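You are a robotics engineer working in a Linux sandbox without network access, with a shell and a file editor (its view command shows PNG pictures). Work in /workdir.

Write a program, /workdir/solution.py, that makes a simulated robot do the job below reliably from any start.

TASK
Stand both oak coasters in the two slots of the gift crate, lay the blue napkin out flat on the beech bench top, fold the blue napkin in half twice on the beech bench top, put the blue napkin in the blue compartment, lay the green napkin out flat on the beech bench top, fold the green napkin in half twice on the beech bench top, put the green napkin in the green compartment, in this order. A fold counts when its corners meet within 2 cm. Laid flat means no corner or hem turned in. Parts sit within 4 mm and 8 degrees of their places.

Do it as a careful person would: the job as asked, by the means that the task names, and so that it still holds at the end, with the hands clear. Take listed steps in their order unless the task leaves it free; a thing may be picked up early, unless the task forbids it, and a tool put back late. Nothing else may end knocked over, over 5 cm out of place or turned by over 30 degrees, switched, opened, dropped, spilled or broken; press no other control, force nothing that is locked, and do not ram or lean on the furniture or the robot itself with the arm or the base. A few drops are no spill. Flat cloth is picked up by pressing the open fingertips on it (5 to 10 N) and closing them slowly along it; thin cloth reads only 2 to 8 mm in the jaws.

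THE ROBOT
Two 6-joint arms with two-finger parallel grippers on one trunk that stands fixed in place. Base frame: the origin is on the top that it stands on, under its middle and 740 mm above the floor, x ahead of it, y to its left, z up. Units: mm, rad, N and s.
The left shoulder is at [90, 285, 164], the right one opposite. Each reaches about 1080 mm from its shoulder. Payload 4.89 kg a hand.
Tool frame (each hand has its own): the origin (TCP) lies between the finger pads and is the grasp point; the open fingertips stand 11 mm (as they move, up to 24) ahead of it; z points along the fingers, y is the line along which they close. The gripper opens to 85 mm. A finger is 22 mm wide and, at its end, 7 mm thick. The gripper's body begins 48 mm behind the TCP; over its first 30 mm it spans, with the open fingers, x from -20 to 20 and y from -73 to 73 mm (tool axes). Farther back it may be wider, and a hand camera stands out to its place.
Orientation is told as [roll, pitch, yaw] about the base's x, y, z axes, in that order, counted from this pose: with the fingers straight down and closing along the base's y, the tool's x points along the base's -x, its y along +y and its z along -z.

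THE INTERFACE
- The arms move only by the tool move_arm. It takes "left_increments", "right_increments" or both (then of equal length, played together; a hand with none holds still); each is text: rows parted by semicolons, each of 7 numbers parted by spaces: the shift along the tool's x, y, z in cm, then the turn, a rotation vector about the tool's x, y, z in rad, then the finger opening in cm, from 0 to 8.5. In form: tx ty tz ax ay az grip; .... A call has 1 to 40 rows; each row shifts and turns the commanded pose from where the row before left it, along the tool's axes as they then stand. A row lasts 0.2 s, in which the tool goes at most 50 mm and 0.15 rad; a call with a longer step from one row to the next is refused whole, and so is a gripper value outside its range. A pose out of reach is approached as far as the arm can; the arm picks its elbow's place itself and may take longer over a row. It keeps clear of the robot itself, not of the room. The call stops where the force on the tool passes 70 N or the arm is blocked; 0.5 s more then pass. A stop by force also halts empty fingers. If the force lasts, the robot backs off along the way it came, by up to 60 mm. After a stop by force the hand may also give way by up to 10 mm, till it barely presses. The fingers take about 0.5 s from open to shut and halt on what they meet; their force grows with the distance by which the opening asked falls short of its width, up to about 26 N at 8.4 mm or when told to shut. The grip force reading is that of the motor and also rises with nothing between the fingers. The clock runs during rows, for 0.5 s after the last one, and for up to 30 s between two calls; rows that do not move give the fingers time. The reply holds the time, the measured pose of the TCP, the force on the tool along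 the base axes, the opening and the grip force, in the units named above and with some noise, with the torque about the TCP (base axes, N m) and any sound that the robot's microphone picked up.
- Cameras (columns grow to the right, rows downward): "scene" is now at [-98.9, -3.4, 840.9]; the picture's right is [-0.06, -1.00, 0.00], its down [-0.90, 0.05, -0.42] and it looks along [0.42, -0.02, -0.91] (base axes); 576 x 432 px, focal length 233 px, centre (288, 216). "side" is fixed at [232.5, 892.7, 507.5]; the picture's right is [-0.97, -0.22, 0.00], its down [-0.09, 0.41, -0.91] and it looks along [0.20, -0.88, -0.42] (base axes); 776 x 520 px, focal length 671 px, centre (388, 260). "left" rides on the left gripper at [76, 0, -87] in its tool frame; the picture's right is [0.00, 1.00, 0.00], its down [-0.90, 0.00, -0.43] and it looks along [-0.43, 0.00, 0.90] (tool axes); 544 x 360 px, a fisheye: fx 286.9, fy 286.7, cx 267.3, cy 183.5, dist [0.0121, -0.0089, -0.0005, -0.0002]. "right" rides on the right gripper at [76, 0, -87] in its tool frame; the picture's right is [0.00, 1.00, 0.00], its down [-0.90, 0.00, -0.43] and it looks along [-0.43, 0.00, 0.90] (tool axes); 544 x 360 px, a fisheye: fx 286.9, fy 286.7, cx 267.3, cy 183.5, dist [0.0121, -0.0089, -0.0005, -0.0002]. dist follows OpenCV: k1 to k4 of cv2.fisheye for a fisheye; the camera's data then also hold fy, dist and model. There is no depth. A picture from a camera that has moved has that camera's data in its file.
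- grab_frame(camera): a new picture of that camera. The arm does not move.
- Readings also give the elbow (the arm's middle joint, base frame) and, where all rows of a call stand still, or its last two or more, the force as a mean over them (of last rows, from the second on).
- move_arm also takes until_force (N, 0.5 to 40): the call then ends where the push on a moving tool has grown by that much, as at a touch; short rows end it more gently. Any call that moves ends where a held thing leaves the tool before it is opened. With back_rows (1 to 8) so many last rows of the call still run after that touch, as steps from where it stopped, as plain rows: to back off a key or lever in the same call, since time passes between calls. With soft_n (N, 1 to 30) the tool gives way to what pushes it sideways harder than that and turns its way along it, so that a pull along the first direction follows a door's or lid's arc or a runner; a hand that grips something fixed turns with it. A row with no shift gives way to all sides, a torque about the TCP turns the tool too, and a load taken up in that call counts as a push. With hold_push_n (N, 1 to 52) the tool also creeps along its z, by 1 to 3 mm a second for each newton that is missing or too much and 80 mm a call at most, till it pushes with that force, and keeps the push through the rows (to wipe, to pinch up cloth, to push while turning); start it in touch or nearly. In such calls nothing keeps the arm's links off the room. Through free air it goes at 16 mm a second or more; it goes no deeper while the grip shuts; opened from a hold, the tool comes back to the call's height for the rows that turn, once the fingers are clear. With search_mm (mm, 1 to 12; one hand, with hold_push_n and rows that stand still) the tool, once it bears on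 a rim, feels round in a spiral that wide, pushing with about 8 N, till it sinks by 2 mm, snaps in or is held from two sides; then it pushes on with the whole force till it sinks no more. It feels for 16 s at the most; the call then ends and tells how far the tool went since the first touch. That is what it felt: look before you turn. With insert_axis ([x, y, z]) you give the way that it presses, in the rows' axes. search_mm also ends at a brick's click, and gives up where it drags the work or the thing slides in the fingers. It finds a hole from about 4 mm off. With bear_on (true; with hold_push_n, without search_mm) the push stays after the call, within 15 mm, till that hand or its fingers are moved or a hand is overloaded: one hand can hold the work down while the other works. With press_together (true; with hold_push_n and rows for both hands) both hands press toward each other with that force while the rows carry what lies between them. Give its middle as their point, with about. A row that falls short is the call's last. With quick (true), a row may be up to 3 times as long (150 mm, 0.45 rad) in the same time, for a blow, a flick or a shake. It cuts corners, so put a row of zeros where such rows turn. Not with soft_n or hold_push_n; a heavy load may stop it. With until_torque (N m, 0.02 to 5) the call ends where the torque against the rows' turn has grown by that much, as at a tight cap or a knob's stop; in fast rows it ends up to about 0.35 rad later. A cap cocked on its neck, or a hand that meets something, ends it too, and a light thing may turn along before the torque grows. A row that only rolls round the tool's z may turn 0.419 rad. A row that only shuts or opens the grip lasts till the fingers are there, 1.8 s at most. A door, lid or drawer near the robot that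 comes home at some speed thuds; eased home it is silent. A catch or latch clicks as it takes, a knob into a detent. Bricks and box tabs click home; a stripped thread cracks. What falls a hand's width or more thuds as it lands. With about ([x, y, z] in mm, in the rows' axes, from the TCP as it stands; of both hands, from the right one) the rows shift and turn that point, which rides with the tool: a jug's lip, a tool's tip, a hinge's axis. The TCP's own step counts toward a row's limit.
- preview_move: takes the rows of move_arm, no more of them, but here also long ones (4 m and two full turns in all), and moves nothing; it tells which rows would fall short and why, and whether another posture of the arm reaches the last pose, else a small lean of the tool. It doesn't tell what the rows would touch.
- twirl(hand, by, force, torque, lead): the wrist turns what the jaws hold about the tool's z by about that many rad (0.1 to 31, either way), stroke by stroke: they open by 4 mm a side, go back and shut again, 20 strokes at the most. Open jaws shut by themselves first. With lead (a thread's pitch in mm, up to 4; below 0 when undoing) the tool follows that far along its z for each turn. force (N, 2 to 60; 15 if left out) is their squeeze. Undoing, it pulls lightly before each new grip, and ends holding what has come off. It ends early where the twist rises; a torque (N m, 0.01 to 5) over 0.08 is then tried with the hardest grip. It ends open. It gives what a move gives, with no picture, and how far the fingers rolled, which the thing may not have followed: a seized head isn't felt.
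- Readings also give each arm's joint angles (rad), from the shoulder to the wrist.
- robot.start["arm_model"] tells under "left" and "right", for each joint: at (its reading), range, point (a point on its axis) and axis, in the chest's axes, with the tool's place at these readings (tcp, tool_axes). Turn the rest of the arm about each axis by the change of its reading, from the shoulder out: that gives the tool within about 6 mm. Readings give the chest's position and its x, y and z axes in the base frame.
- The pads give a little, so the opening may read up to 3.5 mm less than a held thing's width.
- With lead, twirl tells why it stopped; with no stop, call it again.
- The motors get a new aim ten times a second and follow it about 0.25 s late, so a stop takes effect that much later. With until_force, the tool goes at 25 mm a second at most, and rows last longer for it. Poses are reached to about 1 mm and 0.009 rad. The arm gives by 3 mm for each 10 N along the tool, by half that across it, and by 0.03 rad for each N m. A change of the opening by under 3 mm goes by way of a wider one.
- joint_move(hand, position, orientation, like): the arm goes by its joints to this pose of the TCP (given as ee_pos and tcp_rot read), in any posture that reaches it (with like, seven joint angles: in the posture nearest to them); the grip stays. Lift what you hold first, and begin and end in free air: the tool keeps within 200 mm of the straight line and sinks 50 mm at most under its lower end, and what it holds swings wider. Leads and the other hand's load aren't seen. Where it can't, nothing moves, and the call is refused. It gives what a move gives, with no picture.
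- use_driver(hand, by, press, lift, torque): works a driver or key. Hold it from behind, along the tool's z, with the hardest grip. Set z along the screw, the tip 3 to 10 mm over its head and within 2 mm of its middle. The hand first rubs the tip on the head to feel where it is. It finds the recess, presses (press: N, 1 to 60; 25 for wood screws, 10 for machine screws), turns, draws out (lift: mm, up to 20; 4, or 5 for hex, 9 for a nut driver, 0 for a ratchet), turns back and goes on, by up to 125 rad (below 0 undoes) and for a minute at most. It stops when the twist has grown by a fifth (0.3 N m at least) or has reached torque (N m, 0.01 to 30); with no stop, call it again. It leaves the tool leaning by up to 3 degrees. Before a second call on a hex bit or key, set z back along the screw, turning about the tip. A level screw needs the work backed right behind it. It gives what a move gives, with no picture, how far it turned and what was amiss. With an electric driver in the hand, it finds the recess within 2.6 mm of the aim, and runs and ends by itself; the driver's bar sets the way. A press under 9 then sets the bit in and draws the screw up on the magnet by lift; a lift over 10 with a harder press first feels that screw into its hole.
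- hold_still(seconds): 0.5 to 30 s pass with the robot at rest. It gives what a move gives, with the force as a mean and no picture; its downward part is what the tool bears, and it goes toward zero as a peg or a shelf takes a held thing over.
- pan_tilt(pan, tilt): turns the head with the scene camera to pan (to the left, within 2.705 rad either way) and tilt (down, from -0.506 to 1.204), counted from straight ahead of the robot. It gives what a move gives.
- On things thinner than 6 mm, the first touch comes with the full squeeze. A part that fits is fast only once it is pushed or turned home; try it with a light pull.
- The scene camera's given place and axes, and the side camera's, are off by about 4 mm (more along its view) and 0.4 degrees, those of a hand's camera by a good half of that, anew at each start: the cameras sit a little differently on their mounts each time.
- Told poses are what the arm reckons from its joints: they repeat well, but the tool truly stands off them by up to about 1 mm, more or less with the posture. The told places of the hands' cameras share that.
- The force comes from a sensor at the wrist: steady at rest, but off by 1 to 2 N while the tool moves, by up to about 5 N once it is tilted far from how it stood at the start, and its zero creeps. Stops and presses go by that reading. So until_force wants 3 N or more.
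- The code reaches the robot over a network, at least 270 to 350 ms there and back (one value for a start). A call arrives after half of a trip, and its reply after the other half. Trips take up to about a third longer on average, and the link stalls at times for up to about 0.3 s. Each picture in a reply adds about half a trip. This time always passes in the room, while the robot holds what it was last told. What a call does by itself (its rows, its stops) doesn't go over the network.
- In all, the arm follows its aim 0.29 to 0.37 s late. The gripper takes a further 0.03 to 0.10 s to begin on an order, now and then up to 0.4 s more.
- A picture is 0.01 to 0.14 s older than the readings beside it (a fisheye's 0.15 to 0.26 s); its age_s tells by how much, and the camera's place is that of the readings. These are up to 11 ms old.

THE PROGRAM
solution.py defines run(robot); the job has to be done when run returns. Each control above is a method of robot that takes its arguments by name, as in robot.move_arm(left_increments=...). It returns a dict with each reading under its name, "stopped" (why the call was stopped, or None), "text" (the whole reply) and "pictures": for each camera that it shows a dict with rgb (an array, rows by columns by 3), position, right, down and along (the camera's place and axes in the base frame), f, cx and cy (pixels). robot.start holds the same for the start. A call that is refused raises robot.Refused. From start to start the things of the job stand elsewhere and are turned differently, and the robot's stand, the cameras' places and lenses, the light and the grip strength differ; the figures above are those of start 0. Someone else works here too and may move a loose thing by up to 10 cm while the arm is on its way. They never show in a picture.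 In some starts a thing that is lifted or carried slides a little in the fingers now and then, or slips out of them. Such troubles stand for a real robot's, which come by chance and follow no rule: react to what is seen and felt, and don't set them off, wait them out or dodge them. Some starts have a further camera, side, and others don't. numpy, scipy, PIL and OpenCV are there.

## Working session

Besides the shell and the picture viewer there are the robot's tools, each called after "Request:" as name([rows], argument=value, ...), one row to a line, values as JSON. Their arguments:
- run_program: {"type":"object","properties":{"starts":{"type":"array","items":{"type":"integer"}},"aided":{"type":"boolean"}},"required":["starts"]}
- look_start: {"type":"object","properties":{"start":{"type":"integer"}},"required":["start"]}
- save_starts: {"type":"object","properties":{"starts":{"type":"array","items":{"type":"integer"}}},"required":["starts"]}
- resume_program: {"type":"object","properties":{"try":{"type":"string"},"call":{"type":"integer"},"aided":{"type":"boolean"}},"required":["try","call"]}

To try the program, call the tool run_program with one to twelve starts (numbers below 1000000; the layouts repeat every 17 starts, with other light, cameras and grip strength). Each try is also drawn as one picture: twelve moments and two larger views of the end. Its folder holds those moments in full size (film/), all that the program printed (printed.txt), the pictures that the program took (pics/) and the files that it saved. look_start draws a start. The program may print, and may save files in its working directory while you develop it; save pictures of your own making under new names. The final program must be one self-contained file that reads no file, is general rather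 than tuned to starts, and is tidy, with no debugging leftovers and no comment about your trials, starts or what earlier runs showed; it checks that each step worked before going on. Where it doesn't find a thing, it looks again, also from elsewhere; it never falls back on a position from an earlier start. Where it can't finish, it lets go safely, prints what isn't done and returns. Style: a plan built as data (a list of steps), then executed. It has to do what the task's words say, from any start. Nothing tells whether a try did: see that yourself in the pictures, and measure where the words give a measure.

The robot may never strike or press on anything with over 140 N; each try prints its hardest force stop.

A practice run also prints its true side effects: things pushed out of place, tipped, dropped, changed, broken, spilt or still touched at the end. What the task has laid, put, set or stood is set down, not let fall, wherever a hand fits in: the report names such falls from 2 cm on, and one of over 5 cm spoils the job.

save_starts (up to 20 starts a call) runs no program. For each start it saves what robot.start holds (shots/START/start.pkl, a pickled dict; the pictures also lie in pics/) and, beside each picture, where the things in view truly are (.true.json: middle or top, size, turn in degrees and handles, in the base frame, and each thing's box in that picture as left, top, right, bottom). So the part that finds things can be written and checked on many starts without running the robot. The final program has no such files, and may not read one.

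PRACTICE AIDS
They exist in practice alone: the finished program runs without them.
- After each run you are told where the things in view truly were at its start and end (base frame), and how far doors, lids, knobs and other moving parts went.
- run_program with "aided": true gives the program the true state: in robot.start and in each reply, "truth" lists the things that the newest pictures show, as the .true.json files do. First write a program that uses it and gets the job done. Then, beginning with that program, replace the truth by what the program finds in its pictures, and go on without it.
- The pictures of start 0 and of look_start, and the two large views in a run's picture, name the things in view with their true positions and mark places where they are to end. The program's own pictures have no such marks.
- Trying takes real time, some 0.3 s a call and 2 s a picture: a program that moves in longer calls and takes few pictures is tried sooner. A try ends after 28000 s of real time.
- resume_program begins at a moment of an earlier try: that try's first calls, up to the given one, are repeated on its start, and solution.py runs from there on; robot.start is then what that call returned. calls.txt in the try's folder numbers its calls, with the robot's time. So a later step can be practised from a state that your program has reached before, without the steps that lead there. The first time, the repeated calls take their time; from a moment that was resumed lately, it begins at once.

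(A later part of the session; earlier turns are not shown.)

```bash
cd /workdir; sed -n 275,342p src/napkin.py; cat src/plan.py; cat exp/common.py
```

```text
    def smooth_down(self, grips, reach):
        """Pins a folded napkin with one finger of each hand and sweeps the other ones out over its end."""
        self.arms.route(*[{hand: fingers_at(grip, 0, height, 0) for hand, grip in grips.items()} for height in (130, 30)])
        self.unpinch(grips, reach, slide=1.0, level=5.0, drop=4.0)

    def carry(self, hand, start, end, bite, level):
        """Lifts a folded napkin by the edge that is pinched and draws it down over the far rim of its compartment."""
        shut = self.arms.aim[hand].grip

        def at(grip, back, height):
            return {hand: fingers_at(grip, grip.inward * back, height, shut)}

        tail = SIDE / 2 + 2 - bite
        rim = tail + 27
        opens = [self.arms.opening(hand)]  #dev
        for point in ((0, 3), (0, 8), (1, 15), (3, 25)): self.arms.move(at(start, *point), step=6); opens.append(self.arms.opening(hand))  #dev
        self.arms.move(at(start, 3, 25), at(start, 25, 80), at(start, 45, 135), step=12)
        opens.append(self.arms.opening(hand))  #dev
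        self.arms.route(at(start, 55, 225), at(end, rim + 54, 225), step=30)
        tell(self.arms, "hanging", [hand]); log("OPENS", opens + [self.arms.opening(hand)])  #dev
        self.arms.route(at(end, rim + 54, tail + 76), step=30)
        path = [(rim + 50, RIM_TOP + tail - 5), (rim - 30, RIM_TOP + 0.62 * tail), (35, 48), (10, 22), (0, level + 7)]
        self.arms.move(*[at(end, *point) for point in path], step=12)
        self.unpinch({hand: end}, bite - 6, slide=1.0, level=level + 2)

    def set_down(self):
        """Lays whatever cloth is still held on the bench, with one hand."""
        arms = self.arms
        aloft = [hand for hand in arms.holding if arms.aim[hand].pos[2] > 70]
        holder = max(aloft, key=lambda hand: arms.aim[hand].pos[2], default=None)
        arms.holding = {holder: CLOTH_HOLD} if holder else {}
        if holder:
            arms.park([OTHER[holder]])
            way = np.array([0.0, OUTWARD[holder]])
            grip = Grip(np.array([WORK_SPOT[0], 0.0]), -way, 0.0)
            arms.route({holder: arms.aim[holder].but(z=max(arms.aim[holder].pos[2], 380))},
                       {holder: fingers_at(grip, -140 * way, 355, 0)})
            arms.move(*[{holder: fingers_at(grip, way * y, z, 0)} for y, z in ((-120, 270), (120, 8))], step=20)
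            self.release([holder], way)


# ---------------------------------------------------------------- the napkins

class Napkin:
    """One napkin on its way from a heap to its compartment."""

    def __init__(self, moves, colour):
        self.moves, self.bench, self.arms, self.colour = moves, moves.bench, moves.arms, colour
        self.side = "left" if COMPARTMENT_Y[colour] > 0 else "right"
        self.outline = None  # as last seen; None once it may have moved
        self.handled = False
        self.held_side = np.zeros(2)  # the side by which it was last laid down is a fold more often than a hem
        self.hem_lays = 0  # since it was last shaken out
        self.stretches = self.strokes = 0  # since it was last laid down
        self.second_folds = 0
        self.misses = []  # places where a pinch caught nothing

    def look_at(self, spot):
        """The patch of its colour that is nearest to a spot, seen from above that spot."""
        hand = "left" if spot[1] > -130 else "right"
        place = np.minimum(spot + [42, 0], [560, np.inf])
        place = ARM_BASE[hand] + unit(place - ARM_BASE[hand]) * max(length(place - ARM_BASE[hand]), 300)
        self.arms.route({hand: Pose([*place, 300], turned(0, 0.15), OPEN), OTHER[hand]: parked(OTHER[hand])})
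        view = self.bench.look(hand)
        mask = colour_mask(view, self.colour, zoom=2)
        view.blank(mask, self.bench.compartment(self.colour), (COMPARTMENT + 4,) * 2, [RIM_TOP], zoom=2)
        found = [outline for outline in patches(view, mask, self.colour, 3.0)
from coasters import *  #src
from napkin import *  #src
# ---------------------------------------------------------------- the plan

# act is repeated until done tells so, at most tries times. Should ready no longer hold, the plan goes back by so many steps.
Step = namedtuple("Step", "text act done tries ready back", defaults=[lambda: True, 0])


def make_plan(bench, coasters, moves):
    plan = [Step("find the crate", bench.check_camera, lambda: bench.camera_checked, 3)]
    for name, slot in (("right", -SLOT_Y), ("left", SLOT_Y)):
        plan.append(Step(f"stand a coaster in the {name} slot",
                         partial(coasters.stand, slot), partial(coasters.stands_in, slot), 5))
    plan.append(Step("look the bench over", bench.note_backgrounds, lambda: len(bench.backdrops) == len(HANDS), 3))
    for colour in ("blue", "green"):
        napkin, name = Napkin(moves, colour), f"the {colour} napkin"
        plan += [Step(f"lay {name} out flat", napkin.open_up, napkin.is_flat, 30),
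                 Step(f"fold {name} in half", napkin.fold_once, napkin.is_halved, 8, napkin.is_flat, 1),
                 Step(f"fold {name} in half again", napkin.fold_again, napkin.is_quartered, 10, napkin.is_halved, 2),
                 Step(f"put {name} in its compartment", napkin.stow, napkin.is_stowed, 6, napkin.is_quartered, 3)]
    return plan


def let_go(arms, coasters, moves):
    """Sets down whatever is still held and takes both hands aside."""
    for _ in range(3):
        try:
            coasters.put_back()
            moves.set_down()
            return arms.park()
        except (Trouble, arms.robot.Refused) as trouble:
            print("While letting go:", trouble)
            log("LETGO", trouble)  #dev


def run(robot):
    arms = Arms(robot)
    bench = Bench(arms)
    coasters, moves = Coasters(bench), ClothMoves(bench)
    plan = make_plan(bench, coasters, moves)
    index, tries_left = 0, [step.tries for step in plan]
    index = dev_start(arms, bench, plan)  #dev
    while index < len(plan):
        step = plan[index]
        if arms.reply["t"] > VAR["limit"]: break  #dev
        try:
            if step.done():
                log("DONE", step.text, "t", arms.reply["t"], "call", CALLS[0])  #dev
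                index += 1
            elif tries_left[index] <= 0:
                break
            elif not step.ready():
                log("BACK from", step.text, "call", CALLS[0])  #dev
                index -= step.back
            else:
                log("ACT", step.text, "t", arms.reply["t"], "call", CALLS[0])  #dev
                step.act()
                tries_left[index] -= 1
        except (Trouble, robot.Refused) as trouble:
            print(f"Trouble at '{step.text}': {trouble}")  #final
            log("TROUBLE", step.text, trouble)  #dev
            let_go(arms, coasters, moves)
            tries_left[index] -= 1
            if tries_left[index] < 0:
                break
    let_go(arms, coasters, moves)
    print("Not done: " + "; ".join(step.text for step in plan[index:]) if index < len(plan) else "All done.")
    log("END", index, "t", arms.reply["t"])  #dev
def run_no(): return int(os.getcwd().split("/")[-1].split("_")[0])
def true_open(arms):
    t = truth(arms, COLOUR[0]); return t[0][1] if t else 0
def setup(robot, resumed=False):
    arms = Arms(robot); bench = Bench(arms); moves = ClothMoves(bench); coasters = Coasters(bench)
    nap = Napkin(moves, "blue")
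    if resumed:
        LAST[0] = robot.start
        c = things(robot.start, "plywood gift crate")[0]
        bench.crate = Place(c["centre"][:2], 0.0); nap.handled = True
    def act(text, f, look=True):
        log("ACT", text, "napkin t", arms.reply["t"], "call", CALLS[0])
        try: f()
        except (Trouble, robot.Refused) as e:
            log("TROUBLE", e); let_go(arms, coasters, moves)
        nap.outline = None
        if look: nap.seen()
    return arms, bench, moves, nap, act
def true_corners(arms):
    return np.array(things(LAST[0], COLOUR[0])[0]["own_corners"], float)
def peek(arms, holder, tag):
    other = OTHER[holder]; s = OUTWARD[other]; p = arms.aim[holder].fingertips()
    arms.route({other: Pose([p[0] + 70, p[1] + 170 * s, 200], turned(-1.9 * s, -0.6), OPEN)})
    shot(arms, tag, [other])
    arms.route({other: parked(other)})
def gap_now(arms):
    t = things(LAST[0], COLOUR[0])
    if not t: return -1
    c = np.array(t[0]["own_corners"], float); return max(length(p - q) for p in c for q in c)
```

```bash
cd /workdir; for s in 120 121 122 123; do echo "=== $s"; grep -E "^(ACT|T |TRIAL|OPENS|REDO|TROUBLE|VAR|behind|is_|halved\?|DONE|CRASH)" runs/055_start$s/log.txt | cut -c1-170 | grep -v "^ACT lay" | head -70; done
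```

```text
=== 120
VAR blue {'beyond': 6.0}
DONE napkin
T flat [[103,172,10],[122,-72,6],[352,191,6],[370,-63,6]] gap 356 open 84.0 83.6
ACT fold napkin t 364.1 call 150
T halved [[91,-65,1],[101,-71,8],[348,-73,1],[352,-74,5]] gap 261 open 83.2 82.8
halved? [-7.   3.   2.6  1.4] [6.  0.1] [9.7 2.2 1.6 9.7]
is_halved False
ACT fold again napkin t 396.3 call 160
T raised [[117,-15,1],[200,-70,60],[342,-77,1],[346,-78,6]] gap 238 open 2.0 2.4
behind 3204
TROUBLE the lower layer did not come along
T halved [[105,-23,1],[124,-66,1],[342,-77,1],[346,-79,5]] gap 247 open 83.6 83.2
halved? [25.   1.3 25.2  4.9] [-14.9  -0.1] [10.   3.1 10.1 10.1]
is_halved False
ACT fold again napkin t 430.0 call 173
T raised [[182,-29,50],[211,-75,53],[349,-76,1],[353,-77,7]] gap 183 open 3.6 3.6
behind 380
TROUBLE the lower layer did not come along
T halved [[110,-29,1],[121,-74,2],[348,-75,1],[352,-76,5]] gap 247 open 83.2 83.6
halved? [15.4 -2.3 22.7 12.1] [-14.2  -1. ] [9.8 5.8 5.8 9.8]
is_halved False
ACT fold again napkin t 463.8 call 186
T raised [[190,8,26],[214,-73,64],[349,-72,1],[353,-73,6]] gap 183 open 4.0 2.4
behind 444
TROUBLE the lower layer did not come along
T halved [[108,-24,1],[134,-76,7],[348,-73,1],[351,-74,6]] gap 248 open 83.2 83.6
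halved? [29.1  0.5 16.2  6.2] [-13.8  -0.1] [10.4  4.2  8.9 10.4]
is_halved False
REDO
=== 121
VAR blue {'beyond': 12.0}
DONE napkin
T flat [[104,199,1],[99,-49,9],[355,188,1],[347,-63,1]] gap 357 open 85.2 84.0
ACT fold napkin t 220.7 call 92
T halved [[99,-75,5],[99,-71,10],[354,-69,2],[351,-71,2]] gap 255 open 83.2 83.2
halved? [0.5 4.1 6.9 2.8] [-1.   0.7] [5.  5.  2.3 3.4]
is_halved True
ACT fold again napkin t 253.4 call 102
T raised [[145,-9,1],[204,-75,54],[349,-73,3],[346,-74,2]] gap 214 open 3.2 2.0
behind 1392
TROUBLE the lower layer did not come along
T halved [[136,-10,7],[108,-74,1],[349,-73,3],[346,-74,2]] gap 241 open 85.2 83.6
halved? [16.8  1.9 22.6  5.4] [-16.6  -0.6] [4.7 4.  4.6 4.7]
is_halved False
ACT fold again napkin t 287.0 call 115
T raised [[182,-27,36],[198,-74,44],[350,-78,3],[347,-80,3]] gap 179 open 9.2 2.0
behind 96
T quartered [[367,-46,4],[373,-81,3],[352,-80,1],[350,-82,1]] gap 40 open 84.4 84.4
is_quartered True
TRIAL 29.0 0.0
ACT settle napkin t 336.7 call 137
T regripped [[365,-64,4],[368,-94,2],[346,-90,1],[344,-92,1]] gap 35 open 84.4 2.4
T hanging [[446,-35,133],[440,-54,121],[415,-35,122],[433,-38,128]] gap 33 open 84.4 2.4
OPENS [2.4, 2.4, 2.4, 2.4, 2.4, 2.4, 2.4]
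T moved [[349,-40,4],[351,-64,1],[342,-45,1],[341,-48,1]] gap 24 open 84.4 84.8
TRIAL 55.0 7.0
ACT settle napkin t 392.6 call 164
T regripped [[359,-34,4],[362,-59,1],[351,-42,1],[351,-44,1]] gap 25 open 84.4 5.6
T hanging [[446,-39,153],[441,-62,149],[432,-36,140],[432,-42,147]] gap 29 open 84.4 4.8
OPENS [5.6, 5.2, 4.8, 4.8, 4.8, 4.8, 4.8]
T moved [[351,-37,5],[355,-63,1],[353,-45,1],[351,-47,1]] gap 27 open 84.4 83.6
TRIAL 43.0 0.0
ACT put napkin t 446.6 call 191
T regripped [[356,-42,5],[359,-68,1],[357,-50,1],[355,-52,1]] gap 26 open 84.4 3.6
T hanging [[629,-182,154],[622,-208,154],[611,-182,141],[616,-186,146]] gap 31 open 84.4 3.6
OPENS [3.6, 3.6, 3.6, 3.6, 3.6, 3.6, 3.6]
T stowed [[520,-183,11],[518,-211,9],[525,-188,7],[524,-190,7]] gap 28 open 84.4 85.2
is_stowed True
VAR green {'beyond': 6.0}
DONE napkin
T flat [[104,-190,1],[121,58,1],[359,-196,1],[367,58,1]] gap 361 open 84.0 84.0
ACT fold napkin t 673.3 call 289
T halved [[95,72,2],[105,73,4],[352,69,1],[355,70,2]] gap 260 open 85.2 85.2
halved? [ 8.7  4.  -3.5  5.2] [2.3 1.4] [1.9 5.8 5.8 4. ]
is_halved True
ACT fold again napkin t 703.8 call 299
T raised [[179,59,27],[201,75,59],[352,71,1],[355,72,2]] gap 178 open 8.8 2.4
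behind 668
TROUBLE the lower layer did not come along
T halved [[145,66,1],[107,75,1],[346,63,1],[348,64,1]] gap 241 open 83.2 82.8
halved? [-0.6  2.5 16.4  5.3] [ 0.3 -0.7] [6.8 3.2 3.2 6.8]
is_halved False
ACT fold again napkin t 738.0 call 312
T raised [[203,52,21],[195,68,50],[350,61,1],[352,62,2]] gap 164 open 2.0 8.0
behind 616
TROUBLE the lower layer did not come along
T halved [[173,55,6],[130,78,1],[349,60,1],[351,60,2]] gap 222 open 83.6 82.8
halved? [ 3.1 -0.9 33.8  7.4] [-4.2 -0.3] [9.1 4.4 4.4 9.1]
is_halved False
ACT fold again napkin t 771.6 call 325
T raised [[199,50,14],[212,69,50],[351,55,1],[353,55,2]] gap 155 open 2.4 2.8
behind 1092
TROUBLE the lower layer did not come along
T halved [[165,55,8],[139,79,1],[348,52,1],[349,52,2]] gap 212 open 82.8 83.2
halved? [-2.7 -2.3 40.3  5.4] [-1.9  3.8] [13.7  4.   4.  13.7]
is_halved False
REDO
=== 122
VAR blue {'beyond': 6.0}
DONE napkin
T flat [[109,204,2],[101,-46,9],[360,192,1],[352,-60,3]] gap 359 open 83.7 84.0
ACT fold napkin t 170.5 call 75
T halved [[106,-76,1],[103,-73,12],[363,-59,1],[356,-68,6]] gap 261 open 83.2 83.2
halved? [-8.5  1.6 -4.   0.2] [9.7 1.6] [8.5 8.5 7.5 1.3]
is_halved True
ACT fold again napkin t 201.1 call 85
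T raised [[208,-72,56],[207,-73,56],[361,-63,1],[354,-71,6]] gap 164 open 2.9 2.9
behind 96
T quartered [[353,-74,14],[375,-75,1],[373,-65,1],[365,-75,1]] gap 26 open 84.0 84.5
is_quartered False
TRIAL 43.0 0.0
ACT settle napkin t 248.6 call 107
T regripped [[359,-77,12],[376,-78,1],[374,-69,1],[365,-78,1]] gap 20 open 84.0 3.6
T hanging [[450,-39,139],[447,-36,120],[430,-34,105],[441,-38,122]] gap 40 open 84.0 3.1
OPENS [3.6, 3.1, 3.1, 3.1, 3.1, 3.1, 3.1]
T moved [[345,-47,14],[363,-44,2],[373,-38,1],[363,-37,2]] gap 32 open 84.0 85.3
TRIAL 55.0 0.0
ACT settle napkin t 301.2 call 134
T regripped [[354,-48,12],[369,-46,2],[379,-41,1],[369,-40,2]] gap 28 open 84.0 6.5
T hanging [[454,-46,169],[449,-43,148],[434,-33,125],[444,-31,143]] gap 50 open 84.0 6.0
OPENS [6.5, 6.5, 6.0, 6.0, 6.0, 6.0, 6.0]
T moved [[335,-47,13],[352,-44,2],[367,-40,1],[352,-39,2]] gap 35 open 84.0 83.2
TRIAL 43.0 7.0
ACT put napkin t 352.5 call 161
T regripped [[336,-47,11],[350,-45,2],[366,-41,1],[351,-40,2]] gap 32 open 84.0 6.5
T hanging [[639,-292,173],[635,-289,152],[621,-282,128],[629,-279,146]] gap 49 open 84.0 6.0
OPENS [6.5, 6.0, 6.0, 6.0, 6.0, 6.0, 6.0]
T stowed [[506,-292,19],[522,-290,8],[536,-287,7],[522,-285,8]] gap 33 open 84.0 85.3
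is_stowed True
VAR green {'beyond': 12.0}
TROUBLE the pinch did not catch the cloth
DONE napkin
T flat [[99,196,1],[107,-51,1],[349,192,2],[353,-53,15]] gap 356 open 83.2 84.0
ACT fold napkin t 688.0 call 313
T halved [[99,-73,1],[104,-70,2],[353,-68,1],[351,-63,19]] gap 254 open 83.2 83.2
halved? [-8.6  0.3  4.4  0.3] [9.1 4.2] [8.8 8.8 2.5 5.3]
is_halved True
ACT fold again napkin t 718.7 call 323
T raised [[197,-73,45],[203,-72,63],[355,-69,1],[354,-64,19]] gap 164 open 3.1 2.3
behind 0
T quartered [[356,-72,15],[338,-73,12],[361,-70,1],[362,-69,13]] gap 26 open 84.5 84.5
is_quartered True
TRIAL 29.0 0.0
ACT settle napkin t 765.6 call 345
T regripped [[359,-74,14],[342,-74,10],[366,-72,1],[367,-71,13]] gap 26 open 2.9 84.5
T hanging [[439,-29,118],[449,-32,117],[417,-17,101],[443,-22,105]] gap 39 open 2.9 84.5
OPENS [2.9, 2.9, 2.9, 2.9, 2.9, 2.9, 2.9]
T moved [[352,-34,7],[350,-31,18],[367,-24,1],[364,-26,12]] gap 25 open 82.7 84.5
TRIAL 55.0 7.0
ACT settle napkin t 820.9 call 372
T regripped [[352,-34,7],[350,-31,18],[366,-24,1],[364,-27,12]] gap 24 open 9.1 84.5
T hanging [[449,-46,168],[460,-44,162],[432,-39,143],[449,-33,148]] gap 34 open 8.8 84.5
OPENS [9.1, 8.8, 8.8, 8.8, 8.8, 8.8, 8.8]
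T moved [[337,-46,7],[337,-44,18],[353,-39,1],[349,-41,12]] gap 24 open 84.0 84.5
TRIAL 43.0 0.0
ACT settle napkin t 875.1 call 399
T regripped [[340,-46,7],[341,-44,18],[356,-40,1],[353,-41,12]] gap 23 open 7.5 84.5
T hanging [[454,-49,173],[467,-49,167],[445,-48,150],[458,-40,154]] gap 28 open 7.5 84.5
OPENS [7.5, 7.5, 7.5, 7.5, 7.5, 7.5, 7.5]
T moved [[323,-50,8],[324,-48,19],[334,-50,1],[334,-47,13]] gap 21 open 82.7 84.5
=== 123
VAR blue {'beyond': 12.0}
DONE napkin
T flat [[106,206,1],[90,-46,3],[349,194,1],[340,-61,1]] gap 355 open 83.5 84.0
ACT fold napkin t 178.2 call 77
T halved [[126,-73,1],[109,-72,1],[368,10,1],[360,-64,1]] gap 272 open 85.2 83.3
halved? [ 3.9  5.8 -1.3  2.1] [ 8.1 10. ] [4.1 5.2 4.6 3.4]
is_halved False
REDO
DONE napkin
T flat [[99,203,4],[90,-39,1],[350,195,1],[339,-55,14]] gap 353 open 84.0 83.3
ACT fold napkin t 417.3 call 170
T halved [[105,-87,1],[94,-57,4],[360,-69,2],[341,-66,20]] gap 266 open 82.8 82.8
halved? [-10.    3.7   1.5  -6.2] [12.3 11.5] [10.   3.9  2.8 10. ]
is_halved False
REDO
```

```bash
cd /workdir; for s in 124 125 126 127; do echo "=== $s"; grep -E "^(T |TRIAL|OPENS|REDO|TROUBLE|VAR|behind|is_|CRASH)" runs/055_start$s/log.txt | cut -c1-130 | grep -v "^T regripped\|^T hanging" | head -70; done
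```

```text
=== 124
VAR blue {'beyond': 6.0}
T flat [[100,208,1],[95,-44,1],[356,193,1],[340,-62,1]] gap 361 open 84.0 85.1
T halved [[98,-74,1],[104,-75,2],[356,-64,1],[355,-57,3]] gap 258 open 85.1 83.2
is_halved True
T raised [[207,-69,38],[205,-69,49],[360,-70,1],[360,-63,4]] gap 162 open 2.5 2.9
behind 0
T quartered [[364,-58,7],[366,-62,7],[366,-73,1],[369,-68,1]] gap 16 open 84.0 84.0
is_quartered True
TRIAL 55.0 7.0
OPENS [10.8, 10.8, 10.1, 10.1, 10.1, 10.1, 10.1]
T moved [[355,-34,6],[356,-39,6],[372,-39,1],[368,-39,3]] gap 18 open 84.0 83.2
TRIAL 43.0 0.0
OPENS [8.7, 8.4, 4.8, 4.8, 4.8, 4.8, 4.8]
T moved [[329,-33,6],[330,-37,5],[344,-40,1],[341,-39,3]] gap 17 open 84.0 85.1
TRIAL 55.0 0.0
OPENS [8.7, 8.7, 8.7, 8.7, 8.7, 8.7, 8.4]
T stowed [[507,-103,9],[500,-131,9],[540,-135,7],[523,-126,9]] gap 46 open 84.0 85.1
is_stowed True
VAR green {'beyond': 12.0}
T flat [[106,204,1],[108,-39,1],[358,193,1],[353,-55,8]] gap 358 open 83.6 84.0
T halved [[91,-63,1],[91,-54,2],[342,-67,4],[342,-72,9]] gap 252 open 83.2 83.2
is_halved True
T raised [[196,-73,43],[195,-67,51],[353,-66,4],[352,-70,9]] gap 165 open 4.0 2.1
behind 0
T quartered [[347,-82,17],[352,-81,11],[350,-73,2],[350,-78,3]] gap 18 open 84.4 84.4
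is_quartered True
TRIAL 43.0 7.0
OPENS [8.7, 7.6, 7.2, 7.2, 7.2, 6.8, 6.8]
T moved [[348,-37,15],[351,-39,11],[352,-39,3],[352,-39,5]] gap 13 open 83.6 84.4
=== 125
VAR blue {'beyond': 12.0}
T flat [[98,204,1],[103,-47,1],[354,201,1],[349,-51,1]] gap 358 open 84.0 84.0
T halved [[106,-75,1],[102,-73,1],[362,-53,1],[353,-68,1]] gap 261 open 83.6 85.2
is_halved False
T raised [[149,-12,1],[199,-69,54],[356,-56,1],[345,-71,1]] gap 212 open 3.2 2.0
behind 1724
TROUBLE the lower layer did not come along
T halved [[98,-68,1],[113,-76,1],[353,-55,1],[342,-70,1]] gap 255 open 85.2 83.6
is_halved False
T raised [[199,-57,37],[201,-71,55],[355,-52,1],[343,-67,1]] gap 164 open 2.4 3.2
behind 0
T quartered [[363,-73,7],[366,-70,4],[361,-49,1],[351,-66,1]] gap 25 open 85.2 84.4
is_quartered True
TRIAL 55.0 0.0
OPENS [3.6, 3.6, 3.6, 3.6, 3.6, 3.6, 3.6]
T moved [[352,-51,8],[361,-46,7],[357,-30,1],[347,-41,1]] gap 23 open 85.2 82.8
TRIAL 43.0 7.0
OPENS [6.8, 6.4, 6.0, 6.0, 6.0, 6.0, 6.0]
T moved [[338,-57,7],[350,-54,8],[352,-38,1],[337,-53,1]] gap 24 open 85.2 85.2
TRIAL 29.0 0.0
OPENS [2.8, 2.8, 2.8, 2.8, 2.8, 2.8, 2.8]
T stowed [[501,-207,15],[508,-209,14],[518,-192,7],[503,-203,7]] gap 24 open 85.2 85.2
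is_stowed True
VAR green {'beyond': 6.0}
T flat [[112,-216,1],[85,29,8],[361,-194,5],[337,56,10]] gap 355 open 84.0 83.2
T halved [[99,74,1],[98,72,8],[356,70,1],[352,68,12]] gap 258 open 84.8 85.2
is_halved True
T raised [[197,74,42],[196,74,47],[361,74,1],[358,71,12]] gap 171 open 4.0 3.6
behind 0
T quartered [[338,80,10],[350,79,7],[361,75,1],[359,73,9]] gap 25 open 84.4 84.0
is_quartered True
TRIAL 55.0 7.0
OPENS [9.6, 9.2, 9.2, 9.2, 9.2, 9.2, 9.2]
T moved [[331,53,8],[428,-75,42],[384,62,4],[397,-61,27]] gap 164 open 83.6 84.0
TRIAL 43.0 0.0
OPENS [5.6, 5.2, 2.0, 2.0, 2.0, 2.0, 2.0]
T moved [[324,31,5],[383,-109,6],[372,40,5],[373,-64,1]] gap 152 open 83.2 84.0
TRIAL 55.0 0.0
OPENS [4.0, 4.0, 3.6, 3.6, 3.6, 3.6, 3.6]
T moved [[307,25,4],[384,-110,35],[360,39,3],[384,-67,36]] gap 158 open 83.6 84.0
=== 126
VAR blue {'beyond': 6.0}
T flat [[99,190,10],[101,-57,1],[351,197,1],[357,-51,1]] gap 356 open 83.6 83.6
T halved [[94,-66,1],[95,-72,1],[349,-68,1],[352,-68,2]] gap 258 open 83.6 83.3
is_halved True
T raised [[178,-48,41],[189,-72,52],[355,-71,1],[357,-70,1]] gap 185 open 2.4 2.1
behind 12
T quartered [[373,-60,10],[370,-68,10],[367,-71,1],[369,-69,1]] gap 15 open 84.0 84.3
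is_quartered True
TRIAL 29.0 0.0
OPENS [8.4, 8.4, 8.0, 8.0, 8.0, 8.0, 8.0]
T moved [[339,-58,1],[423,100,29],[355,-41,1],[374,40,12]] gap 181 open 84.0 85.0
TRIAL 55.0 7.0
OPENS [7.7, 7.3, 6.3, 5.9, 5.9, 5.9, 5.9]
T moved [[332,-50,10],[403,108,39],[340,-33,21],[374,59,49]] gap 176 open 84.0 82.9
TRIAL 43.0 0.0
OPENS [8.8, 8.4, 8.4, 8.4, 8.4, 8.4, 1.8]
T stowed [[435,-185,21],[588,-146,1],[540,-177,7],[506,-32,37]] gap 169 open 84.0 85.0
is_stowed True
VAR green {'beyond': 12.0}
T flat [[112,-185,1],[113,60,1],[365,-179,1],[363,69,13]] gap 357 open 84.0 83.6
T halved [[96,72,1],[99,72,2],[351,67,1],[352,68,14]] gap 256 open 85.0 85.0
is_halved True
T raised [[164,-2,1],[205,75,54],[349,67,1],[350,66,14]] gap 198 open 2.1 2.4
behind 1416
TROUBLE the lower layer did not come along
T halved [[147,6,1],[106,78,1],[347,63,1],[347,62,15]] gap 242 open 83.6 83.6
is_halved True
T raised [[191,-4,6],[204,70,43],[351,60,1],[351,59,14]] gap 172 open 1.8 2.4
behind 1916
TROUBLE the lower layer did not come along
T halved [[182,-1,2],[127,79,1],[351,58,1],[351,57,15]] gap 226 open 83.6 82.9
is_halved False
T raised [[201,2,21],[225,69,55],[354,53,1],[355,52,14]] gap 163 open 2.1 3.8
behind 392
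TROUBLE the lower layer did not come along
T halved [[177,0,4],[135,79,1],[352,48,1],[353,46,15]] gap 221 open 85.0 82.9
is_halved False
REDO
=== 127
VAR blue {'beyond': 12.0}
T flat [[102,202,1],[101,-52,2],[358,194,1],[346,-61,6]] gap 359 open 85.3 84.0
T halved [[96,-74,1],[99,-74,3],[354,-70,1],[349,-73,8]] gap 258 open 83.2 83.2
is_halved True
T raised [[153,-42,23],[202,-74,51],[349,-73,1],[344,-76,8]] gap 200 open 2.3 2.1
behind 1300
TROUBLE the lower layer did not come along
T halved [[91,-60,1],[105,-77,3],[345,-70,1],[339,-73,9]] gap 254 open 82.7 83.2
is_halved True
T raised [[192,-61,33],[198,-76,60],[345,-67,1],[339,-70,9]] gap 159 open 3.6 2.3
behind 0
T quartered [[348,-68,18],[358,-81,1],[347,-68,1],[345,-71,2]] gap 24 open 84.0 84.0
is_quartered False
TRIAL 43.0 0.0
OPENS [8.4, 8.0, 8.0, 8.0, 8.0, 8.0, 8.0]
T moved [[345,-38,17],[368,-43,3],[354,-43,1],[353,-43,2]] gap 27 open 84.0 85.3
TRIAL 55.0 0.0
OPENS [7.6, 7.6, 7.6, 7.6, 7.6, 7.6, 7.6]
T moved [[332,-42,17],[354,-47,3],[362,-39,1],[341,-47,2]] gap 34 open 84.0 83.2
TRIAL 43.0 7.0
OPENS [8.4, 6.3, 6.3, 6.3, 6.3, 6.3, 6.3]
T stowed [[501,-288,21],[523,-291,8],[533,-282,7],[510,-291,7]] gap 35 open 84.0 85.3
is_stowed True
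VAR green {'beyond': 6.0}
T flat [[104,-190,1],[130,59,11],[356,-209,1],[376,37,1]] gap 354 open 85.3 84.4
T halved [[97,68,1],[107,74,14],[350,68,1],[353,65,1]] gap 256 open 85.3 85.3
is_halved False
T raised [[173,31,3],[193,71,49],[352,72,1],[354,69,1]] gap 185 open 2.3 3.1
behind 316
TROUBLE the lower layer did not come along
T halved [[158,26,1],[110,71,5],[352,72,1],[354,69,1]] gap 244 open 83.2 83.2
is_halved False
T raised [[212,27,38],[197,70,56],[359,71,1],[361,68,1]] gap 173 open 8.0 3.6
behind 4
T quartered [[343,46,32],[360,80,1],[364,77,1],[365,76,1]] gap 49 open 84.4 84.4
is_quartered True
TRIAL 29.0 0.0
OPENS [3.1, 3.1, 2.1, 2.1, 2.1, 2.1, 2.1]
T moved [[347,13,23],[370,21,2],[371,22,1],[376,13,2]] gap 36 open 83.2 84.4
TRIAL 55.0 7.0
OPENS [9.7, 9.7, 9.7, 9.7, 9.7, 9.7, 9.7]
T moved [[332,31,24],[351,45,1],[357,43,1],[356,41,2]] gap 36 open 84.0 84.4
TRIAL 43.0 0.0
OPENS [8.0, 7.6, 7.6, 7.6, 7.6, 7.6, 7.6]
T moved [[320,32,24],[339,45,1],[342,44,1],[342,42,2]] gap 34 open 83.2 84.4
```

```bash
cd /workdir; for s in 128 129 130 131; do echo "=== $s"; grep -E "^(T |TRIAL|OPENS|REDO|TROUBLE|VAR|behind|is_|CRASH)" runs/055_start$s/log.txt | cut -c1-130 | grep -v "^T regripped\|^T hanging" | head -70; done
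```

```text
=== 128
VAR blue {'beyond': 6.0}
T flat [[99,205,1],[83,-45,1],[352,190,1],[333,-63,1]] gap 357 open 85.2 85.2
T halved [[93,-70,1],[85,-58,1],[347,-71,1],[339,-73,1]] gap 262 open 83.6 83.2
is_halved True
T raised [[185,-64,49],[182,-57,50],[340,-71,1],[328,-71,2]] gap 166 open 2.0 2.8
behind 0
T quartered [[353,-66,16],[368,-63,6],[344,-72,1],[334,-72,2]] gap 35 open 84.0 84.4
is_quartered False
TRIAL 43.0 7.0
OPENS [8.4, 6.0, 6.8, 6.4, 6.4, 6.4, 6.4]
T moved [[329,-68,22],[362,-65,6],[338,-75,1],[328,-74,2]] gap 37 open 84.0 84.8
TRIAL 29.0 0.0
OPENS [8.8, 8.8, 8.4, 8.4, 8.4, 8.4, 8.4]
T moved [[359,-17,18],[425,35,19],[363,-30,1],[343,52,0]] gap 92 open 84.0 84.8
TRIAL 55.0 7.0
OPENS [5.2, 4.8, 4.4, 4.4, 4.4, 4.4, 4.4]
T stowed [[523,-186,10],[583,-214,14],[537,-193,7],[570,-85,1]] gap 130 open 84.0 85.2
is_stowed True
VAR green {'beyond': 12.0}
T flat [[98,-197,1],[110,42,1],[350,-191,5],[344,64,3]] gap 359 open 85.2 83.6
T halved [[89,68,1],[112,60,3],[345,67,1],[351,70,2]] gap 262 open 85.2 85.2
is_halved False
REDO
=== 129
VAR blue {'beyond': 12.0}
T flat [[76,166,1],[89,-82,20],[332,170,1],[334,-85,1]] gap 360 open 83.6 84.0
T halved [[94,-73,1],[108,-69,24],[352,-71,1],[353,-72,3]] gap 259 open 82.8 82.8
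is_halved True
REDO
=== 130
VAR blue {'beyond': 6.0}
T flat [[107,203,1],[104,-47,3],[364,193,1],[348,-61,1]] gap 357 open 83.9 84.2
T halved [[95,-74,1],[98,-71,5],[354,-69,1],[347,-72,4]] gap 259 open 83.1 85.0
is_halved True
T raised [[181,-61,46],[202,-74,54],[351,-70,1],[344,-73,4]] gap 176 open 2.7 2.3
behind 64
T quartered [[351,-72,6],[353,-78,3],[350,-77,1],[345,-78,1]] gap 10 open 84.6 84.2
is_quartered True
TRIAL 55.0 0.0
OPENS [9.0, 9.0, 9.0, 9.0, 9.0, 9.0, 9.0]
T moved [[356,-44,7],[368,-44,5],[371,-44,1],[367,-44,2]] gap 16 open 84.6 85.0
TRIAL 43.0 7.0
OPENS [10.1, 10.1, 10.1, 10.1, 10.1, 10.1, 10.1]
T moved [[343,-45,6],[358,-41,5],[357,-48,1],[354,-47,2]] gap 16 open 84.6 85.0
TRIAL 29.0 0.0
OPENS [5.9, 5.9, 2.7, 2.7, 2.7, 2.7, 2.7]
T stowed [[522,-145,12],[538,-144,12],[546,-146,7],[537,-143,8]] gap 25 open 84.6 85.0
is_stowed True
VAR green {'beyond': 12.0}
T flat [[108,-193,8],[108,57,1],[360,-189,1],[354,54,9]] gap 352 open 83.9 84.2
T halved [[95,74,1],[98,74,4],[350,71,1],[346,62,11]] gap 255 open 85.0 84.6
is_halved True
T raised [[199,73,39],[202,75,50],[355,71,1],[351,63,11]] gap 161 open 3.1 2.7
behind 0
T quartered [[370,71,17],[372,76,13],[367,74,2],[369,69,9]] gap 16 open 83.9 84.6
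is_quartered True
TRIAL 55.0 7.0
OPENS [10.5, 10.5, 10.5, 10.5, 10.5, 10.5, 10.5]
T moved [[354,43,14],[365,44,16],[367,44,1],[360,44,12]] gap 18 open 83.5 84.6
TRIAL 43.0 0.0
OPENS [9.4, 9.4, 9.4, 9.4, 9.4, 9.4, 9.4]
T moved [[341,43,13],[352,44,13],[355,44,1],[350,41,11]] gap 18 open 83.1 84.6
TRIAL 55.0 0.0
OPENS [5.5, 5.5, 5.5, 5.5, 5.5, 5.5, 5.5]
T moved [[342,28,15],[353,31,17],[363,37,1],[343,18,10]] gap 29 open 83.9 84.6
=== 131
VAR blue {'beyond': 12.0}
T flat [[101,208,1],[90,-39,1],[358,187,1],[336,-64,5]] gap 359 open 83.7 85.3
T halved [[91,-73,1],[96,-72,2],[349,-73,1],[346,-73,9]] gap 258 open 85.3 82.7
is_halved True
T raised [[198,-72,42],[201,-73,55],[346,-74,1],[343,-74,9]] gap 155 open 2.3 3.6
behind 0
T quartered [[356,-79,6],[359,-78,5],[348,-79,1],[347,-80,1]] gap 13 open 85.3 84.5
is_quartered True
TRIAL 29.0 0.0
OPENS [8.8, 8.8, 8.3, 8.3, 8.3, 8.3, 8.3]
T moved [[354,-41,3],[428,-15,7],[362,-44,1],[350,47,1]] gap 100 open 85.3 85.3
TRIAL 55.0 7.0
OPENS [7.3, 6.5, 5.7, 5.7, 5.7, 5.7, 5.7]
T moved [[341,-34,2],[409,-44,32],[365,-34,1],[401,50,29]] gap 107 open 85.3 83.2
TRIAL 43.0 0.0
OPENS [5.2, 2.9, 2.9, 2.9, 2.9, 2.9, 2.9]
T stowed [[519,-276,7],[582,-302,20],[545,-268,7],[572,-188,2]] gap 116 open 85.3 85.3
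is_stowed True
VAR green {'beyond': 6.0}
T flat [[116,-207,1],[91,40,2],[365,-163,1],[332,79,9]] gap 358 open 83.7 83.7
T halved [[85,62,1],[98,57,5],[340,68,6],[341,69,22]] gap 257 open 85.3 85.3
is_halved False
T raised [[180,64,45],[194,63,63],[341,69,6],[342,70,21]] gap 166 open 2.3 2.9
behind 0
T quartered [[334,84,20],[325,73,14],[347,69,6],[354,70,12]] gap 29 open 84.0 84.0
is_quartered False
```

```bash
cd /workdir; ls runs/055_start121/snaps | sed -n 1,200p | awk '{printf "%s ", $0}' | cut -c1-3000; echo; cat src/dev.py; grep -n -A14 "^ACT fold again" runs/055_start121/log.txt | head -60 | cut -c1-220
```

```text
001_searchcrate_scene.json 001_searchcrate_scene.png 002_lookatcrate_left.json 002_lookatcrate_left.png 003_lookatcrate_left.json 003_lookatcrate_left.png 004_lookatcrate_left.json 004_lookatcrate_left.png 005_notebackgrounds_left.json 005_notebackgrounds_left.png 006_notebackgrounds_right.json 006_notebackgrounds_right.png 007_lookat_right.json 007_lookat_right.png 008_lookat_right.json 008_lookat_right.png 009_scan_left.json 009_scan_left.png 010_scan_left.json 010_scan_left.png 011_scan_left.json 011_scan_left.png 012_scan_left.json 012_scan_left.png 013_scan_left.json 013_scan_left.png 014_scan_left.json 014_scan_left.png 015_lookat_left.json 015_lookat_left.png 016_lookat_left.json 016_lookat_left.png 017_lookat_left.json 017_lookat_left.png 018_lookat_left.json 018_lookat_left.png 019_lookat_left.json 019_lookat_left.png 020_lookat_left.json 020_lookat_left.png 021_lookat_left.json 021_lookat_left.png 022_lookat_left.json 022_lookat_left.png 023_lookat_left.json 023_lookat_left.png 024_isallheld_right.json 024_isallheld_right.png 025_lookat_left.json 025_lookat_left.png 026_isallheld_right.json 026_isallheld_right.png 027_lookat_left.json 027_lookat_left.png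 028_lookat_left.json 028_lookat_left.png 029_lookclosely_right.json 029_lookclosely_right.png 030_lookclosely_right.json 030_lookclosely_right.png 031_regripped_right.json 031_regripped_right.png 032_hanging_right.json 032_hanging_right.png 033_lookat_left.json 033_lookat_left.png 034_lookat_left.json 034_lookat_left.png 035_lookclosely_right.json 035_lookclosely_right.png 036_lookclosely_right.json 036_lookclosely_right.png 037_regripped_right.json 037_regripped_right.png 038_hanging_right.json 038_hanging_right.png 039_lookat_left.json 039_lookat_left.png 040_lookat_left.json 040_lookat_left.png 041_lookclosely_right.json 041_lookclosely_right.png 042_lookclosely_right.json 042_lookclosely_right.png 043_regripped_right.json 043_regripped_right.png 044_hanging_right.json 044_hanging_right.png 045_lookclosely_right.json 045_lookclosely_right.png 046_lookclosely_right.json 046_lookclosely_right.png 047_lookatcrate_left.json 047_lookatcrate_left.png 048_lookat_left.json 048_lookat_left.png 049_scan_right.json 049_scan_right.png 050_scan_right.json 050_scan_right.png 051_scan_right.json 051_scan_right.png 052_scan_right.json 052_scan_right.png 053_scan_right.json 053_scan_right.png 054_scan_right.json 054_scan_right.png 055_lookat_left.json 055_lookat_left.png 056_lookat_left.json 056_lookat_left.png 057_lookat_left.json 057_lookat_left.png 058_lookat_left.json 058_lookat_left.png 059_lookat_left.json 059_lookat_left.png 060_lookat_left.json 060_lookat_left.png 061_lookat_left.json 061_lookat_left.png 062_lookat_left.json 062_lookat_left.png 063_isallheld_left.json 063_isallheld_left.png 064_lookat_left.json 064_lookat_left.png 065_isallheld_left.json 065_isallheld_left.png 066_lookat_left.json 066_lookat_left.png 067_isallheld_left.json 067_isallheld_left.png 068_lookat_left.json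 068_look

# ---- development helpers (not part of the final program)
import os, time, json, inspect, traceback
from PIL import Image
np.set_printoptions(precision=1, suppress=True, linewidth=250)
NS, CALLS, COLOUR, VAR = [0], [0], ["blue napkin"], {}
def log(*a):
    with open("log.txt", "a") as f: print(*a, file=f)
def things(reply, name): return [t for t in reply.get("truth") or [] if t["name"] == name]
def truth(arms, name):
    return [(np.array(t["own_corners"]).astype(int).tolist(), t["lies_open"], t["top_z"]) if "own_corners" in t else (t["centre"], t.get("yaw"), t.get("tilt")) for t in things(LAST[0] or arms.reply, name)]
LAST = [None]
def say(arms, tag, name, hands=("left", "right")):
    r = arms.reply
    s = " ".join("%s %s o%.1f f%s" % (h[0].upper(), np.round(r[h + "_ee_pos"]).astype(int).tolist(), r[h + "_opening"], np.round(r[h + "_wrist_force"]).astype(int).tolist()) for h in hands)
    log(tag, "t", r["t"], s, "TRUE", str(truth(arms, name)).replace(" ", ""))
def snap(arms, cam):
    q = arms.robot.grab_frame(camera=cam)
    NS[0] += 1
    os.makedirs("snaps", exist_ok=True)
    base = "snaps/%03d_%s_%s" % (NS[0], inspect.stack()[2].function.replace("_", ""), cam)
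    p = q["pictures"][cam]
    Image.fromarray(p["rgb"]).save(base + ".png")
    d = {k: (v.tolist() if hasattr(v, "tolist") else v) for k, v in p.items() if k != "rgb"}
    d["truth"] = q.get("truth"); d["t"] = arms.reply["t"]; d["call"] = CALLS[0]; d["colour"] = COLOUR[0]
    json.dump(d, open(base + ".json", "w"))
    return View(p)
def start_no(): return int(os.getcwd().split("start")[-1].split("_")[0])
class Counting:
    def __init__(self, robot): self._r = robot
    def __getattr__(self, k):
        f = getattr(self._r, k)
        if k not in ("move_arm", "grab_frame", "pan_tilt", "hold_still"): return f
        def g(**kw):
            CALLS[0] += 1
            LAST[0] = f(**kw)
            return LAST[0]
        return g
def shot(arms, tag, cams=("left", "right")):
    for cam in cams:
        q = arms.robot.grab_frame(camera=cam); NS[0] += 1
        base = "snaps/%03d_%s_%s" % (NS[0], tag.replace(" ", ""), cam); p = q["pictures"][cam]
        os.makedirs("snaps", exist_ok=True); Image.fromarray(p["rgb"]).save(base + ".png")
        d = {k: (v.tolist() if hasattr(v, "tolist") else v) for k, v in p.items() if k != "rgb"}
        d["truth"] = q.get("truth"); d["t"] = arms.reply["t"]; d["call"] = CALLS[0]; d["colour"] = COLOUR[0]
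        json.dump(d, open(base + ".json", "w"))
ORDER = [[0, 1, 2, 3]]
def tell(arms, tag, cams=()):
    if VAR.get("shots"): shot(arms, tag, cams)
    t = things(LAST[0] or {}, COLOUR[0])
    c = np.array(t[0]["own_corners"], float)[ORDER[0]] if t else np.zeros((4, 3))
    log("T", tag, str(c.round().astype(int).tolist()).replace(" ", ""), "gap %.0f" % max(length(p - q) for p in c for q in c), "open %.1f %.1f" % (arms.opening("left"), arms.opening("right")))
58:ACT fold again napkin t 253.4 call 102
59-near (array([100.6, -71.8]), array([101. ,  49.5])) far (array([349.9, -69.8]), array([344.8,  51.9]))
60-pinched t 264.8 R [146, -56, 27] o2.0 f[0, -1, 5] L [144, 37, 27] o3.2 f[0, -1, 2] TRUE [([[142,-76,2],[131,-68,12],[349,-73,2],[346,-74,2]],0.44,19.0)]
61-T raised [[145,-9,1],[204,-75,54],[349,-73,3],[346,-74,2]] gap 214 open 3.2 2.0
62-behind 1392
63-unpinched t 276.4 R [120, -55, 23] o51.6 f[2, -1, 2] L [122, 34, 23] o51.1 f[0, 0, 4] TRUE [([[109,-74,2],[136,-9,6],[349,-73,3],[346,-74,2]],0.46,16.0)]
64-TROUBLE the lower layer did not come along
65-seen area 0.44 quad [[116, 44], [112, -75], [345, -74], [343, 49]] sides [120. 233. 123. 227.] dents [5. 5. 4. 5.] t 287.0  TRUE [([[108,-74,1],[136,-10,7],[349,-73,3],[346,-74,2]],0.46,17.0)]
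66-T halved [[136,-10,7],[108,-74,1],[349,-73,3],[346,-74,2]] gap 241 open 85.2 83.6
67-halved? [16.8  1.9 22.6  5.4] [-16.6  -0.6] [4.7 4.  4.6 4.7]
68-is_halved False
69:ACT fold again napkin t 287.0 call 115
70-near (array([111.8, -71.3]), array([114.9,  43.9])) far (array([345.3, -72.7]), array([343.3,  49.5]))
71-pinched t 298.2 R [162, -49, 28] o2.0 f[0, 3, 8] L [164, 41, 28] o9.2 f[0, -2, 2] TRUE [([[144,-69,1],[142,-11,2],[347,-79,3],[344,-80,2]],0.4,23.0)]
72-T raised [[182,-27,36],[198,-74,44],[350,-78,3],[347,-80,3]] gap 179 open 9.2 2.0
73-behind 96
74-unpinched t 318.9 R [310, -54, 17] o82.4 f[-1, -1, 7] L [309, 30, 17] o82.0 f[-1, 1, 5] TRUE [([[373,-81,2],[367,-45,5],[351,-80,1],[350,-82,1]],0.28,22.0)]
75-STOP stopped in row 3 (right hand): the held thing left the tool; the commanded pose is now the measured one
76-seen area 0.26 quad [[241, -78], [372, -78], [376, 43], [243, 46]] sides [131. 121. 133. 124.] dents [2. 2. 2. 2.] t 328.0  TRUE [([[373,-81,3],[367,-46,4],[352,-80,1],[350,-82,1]],0.28,22.0)]
77-T quartered [[367,-46,4],[373,-81,3],[352,-80,1],[350,-82,1]] gap 40 open 84.4 84.4
78-is_quartered True
79-TRIAL 29.0 0.0
80-ACT settle napkin t 336.7 call 137
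81-pinched t 348.3 R [268, -17, 25] o2.4 f[-2, 2, 9] TRUE [([[368,-94,2],[365,-64,4],[346,-90,1],[344,-92,1]],0.24,30.0)]
82-T regripped [[365,-64,4],[368,-94,2],[346,-90,1],[344,-92,1]] gap 35 open 84.4 2.4
83-T hanging [[446,-35,133],[440,-54,121],[415,-35,122],[433,-38,128]] gap 33 open 84.4 2.4
--
145:ACT fold again napkin t 703.8 call 299
146-near (array([99.2, 70.7]), array([104.3, -49.5])) far (array([352. ,  68.9]), array([346.4, -52.4]))
147-pinched t 715.6 L [144, 56, 26] o8.8 f[-2, 4, 17] R [148, -35, 27] o2.4 f[-2, -4, 22] TRUE [([[141,74,4],[128,71,1],[347,71,1],[350,73,2]],0.44,20.0)]
148-T raised [[179,59,27],[201,75,59],[352,71,1],[355,72,2]] gap 178 open 8.8 2.4
149-behind 668
150-unpinched t 727.3 L [120, 55, 24] o52.0 f[1, 1, 4] R [124, -36, 24] o51.6 f[1, -1, 4] TRUE [([[110,75,1],[146,66,1],[346,63,1],[348,64,1]],0.49,16.0)]
151-TROUBLE the lower layer did not come along
152-seen area 0.47 quad [[90, -51], [341, -59], [345, 63], [112, 67]] sides [251. 123. 234. 120.] dents [7. 3. 3. 7.] t 738.0  TRUE [([[107,75,1],[145,66,1],[346,63,1],[348,64,1]],0.49,14.0)]
153-T halved [[145,66,1],[107,75,1],[346,63,1],[348,64,1]] gap 241 open 83.2 82.8
154-halved? [-0.6  2.5 16.4  5.3] [ 0.3 -0.7] [6.8 3.2 3.2 6.8]
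155-is_halved False
156:ACT fold again napkin t 738.0 call 312
157-near (array([112.1,  70.7]), array([ 90.4, -49.2])) far (array([345.2,  62.4]), array([341.1, -59.8]))
158-pinched t 749.4 L [156, 39, 27] o2.0 f[-1, -2, 5] R [140, -48, 27] o8.0 f[0, -1, 8] TRUE [([[143,66,1],[154,65,2],[345,62,1],[347,63,2]],0.41,20.0)]
159-T raised [[203,52,21],[195,68,50],[350,61,1],[352,62,2]] gap 164 open 2.0 8.0
160-behind 616
161-unpinched t 761.0 L [132, 45, 24] o51.1 f[2, 0, 4] R [115, -44, 23] o51.6 f[2, -2, 4] TRUE [([[133,78,2],[173,56,2],[349,60,1],[351,60,2]],0.46,17.0)]
162-TROUBLE the lower layer did not come along
163-seen area 0.44 quad [[95, -49], [341, -65], [348, 61], [132, 63]] sides [247. 126. 216. 118.] dents [9. 4. 4. 9.] t 771.6  TRUE [([[130,78,1],[173,55,6],[349,60,1],[351,60,2]],0.46,18.0)]
164-T halved [[173,55,6],[130,78,1],[349,60,1],[351,60,2]] gap 222 open 83.6 82.8
165-halved? [ 3.1 -0.9 33.8  7.4] [-4.2 -0.3] [9.1 4.4 4.4 9.1]
166-is_halved False
167:ACT fold again napkin t 771.6 call 325
168-near (array([132.8,  65. ]), array([ 96.1, -46.5])) far (array([347.5,  58.6]), array([342.2, -64.2]))
169-pinched t 783.2 L [166, 32, 27] o3.2 f[-2, 1, 13] R [138, -52, 26] o2.8 f[-2, -4, 21] TRUE [([[158,64,6],[180,51,2],[346,55,1],[347,55,2]],0.4,21.0)]
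170-T raised [[199,50,14],[212,69,50],[351,55,1],[353,55,2]] gap 155 open 2.4 2.8
171-behind 1092
172-unpinched t 795.0 L [142, 41, 24] o51.6 f[0, 0, 4] R [115, -45, 22] o50.8 f[3, -2, 3] TRUE [([[141,79,1],[164,55,5],[348,52,1],[349,52,2]],0.46,17.0)]
173-TROUBLE the lower layer did not come along
174-seen area 0.44 quad [[87, -47], [338, -75], [346, 52], [136, 61]] sides [253. 127. 210. 120.] dents [14.  4.  4. 14.] t 805.6  TRUE [([[139,79,1],[165,55,8],[348,52,1],[349,52,2]],0.46,17.0)]
175-T halved [[165,55,8],[139,79,1],[348,52,1],[349,52,2]] gap 212 open 82.8 83.2
176-halved? [-2.7 -2.3 40.3  5.4] [-1.9  3.8] [13.7  4.   4.  13.7]
177-is_halved False
```

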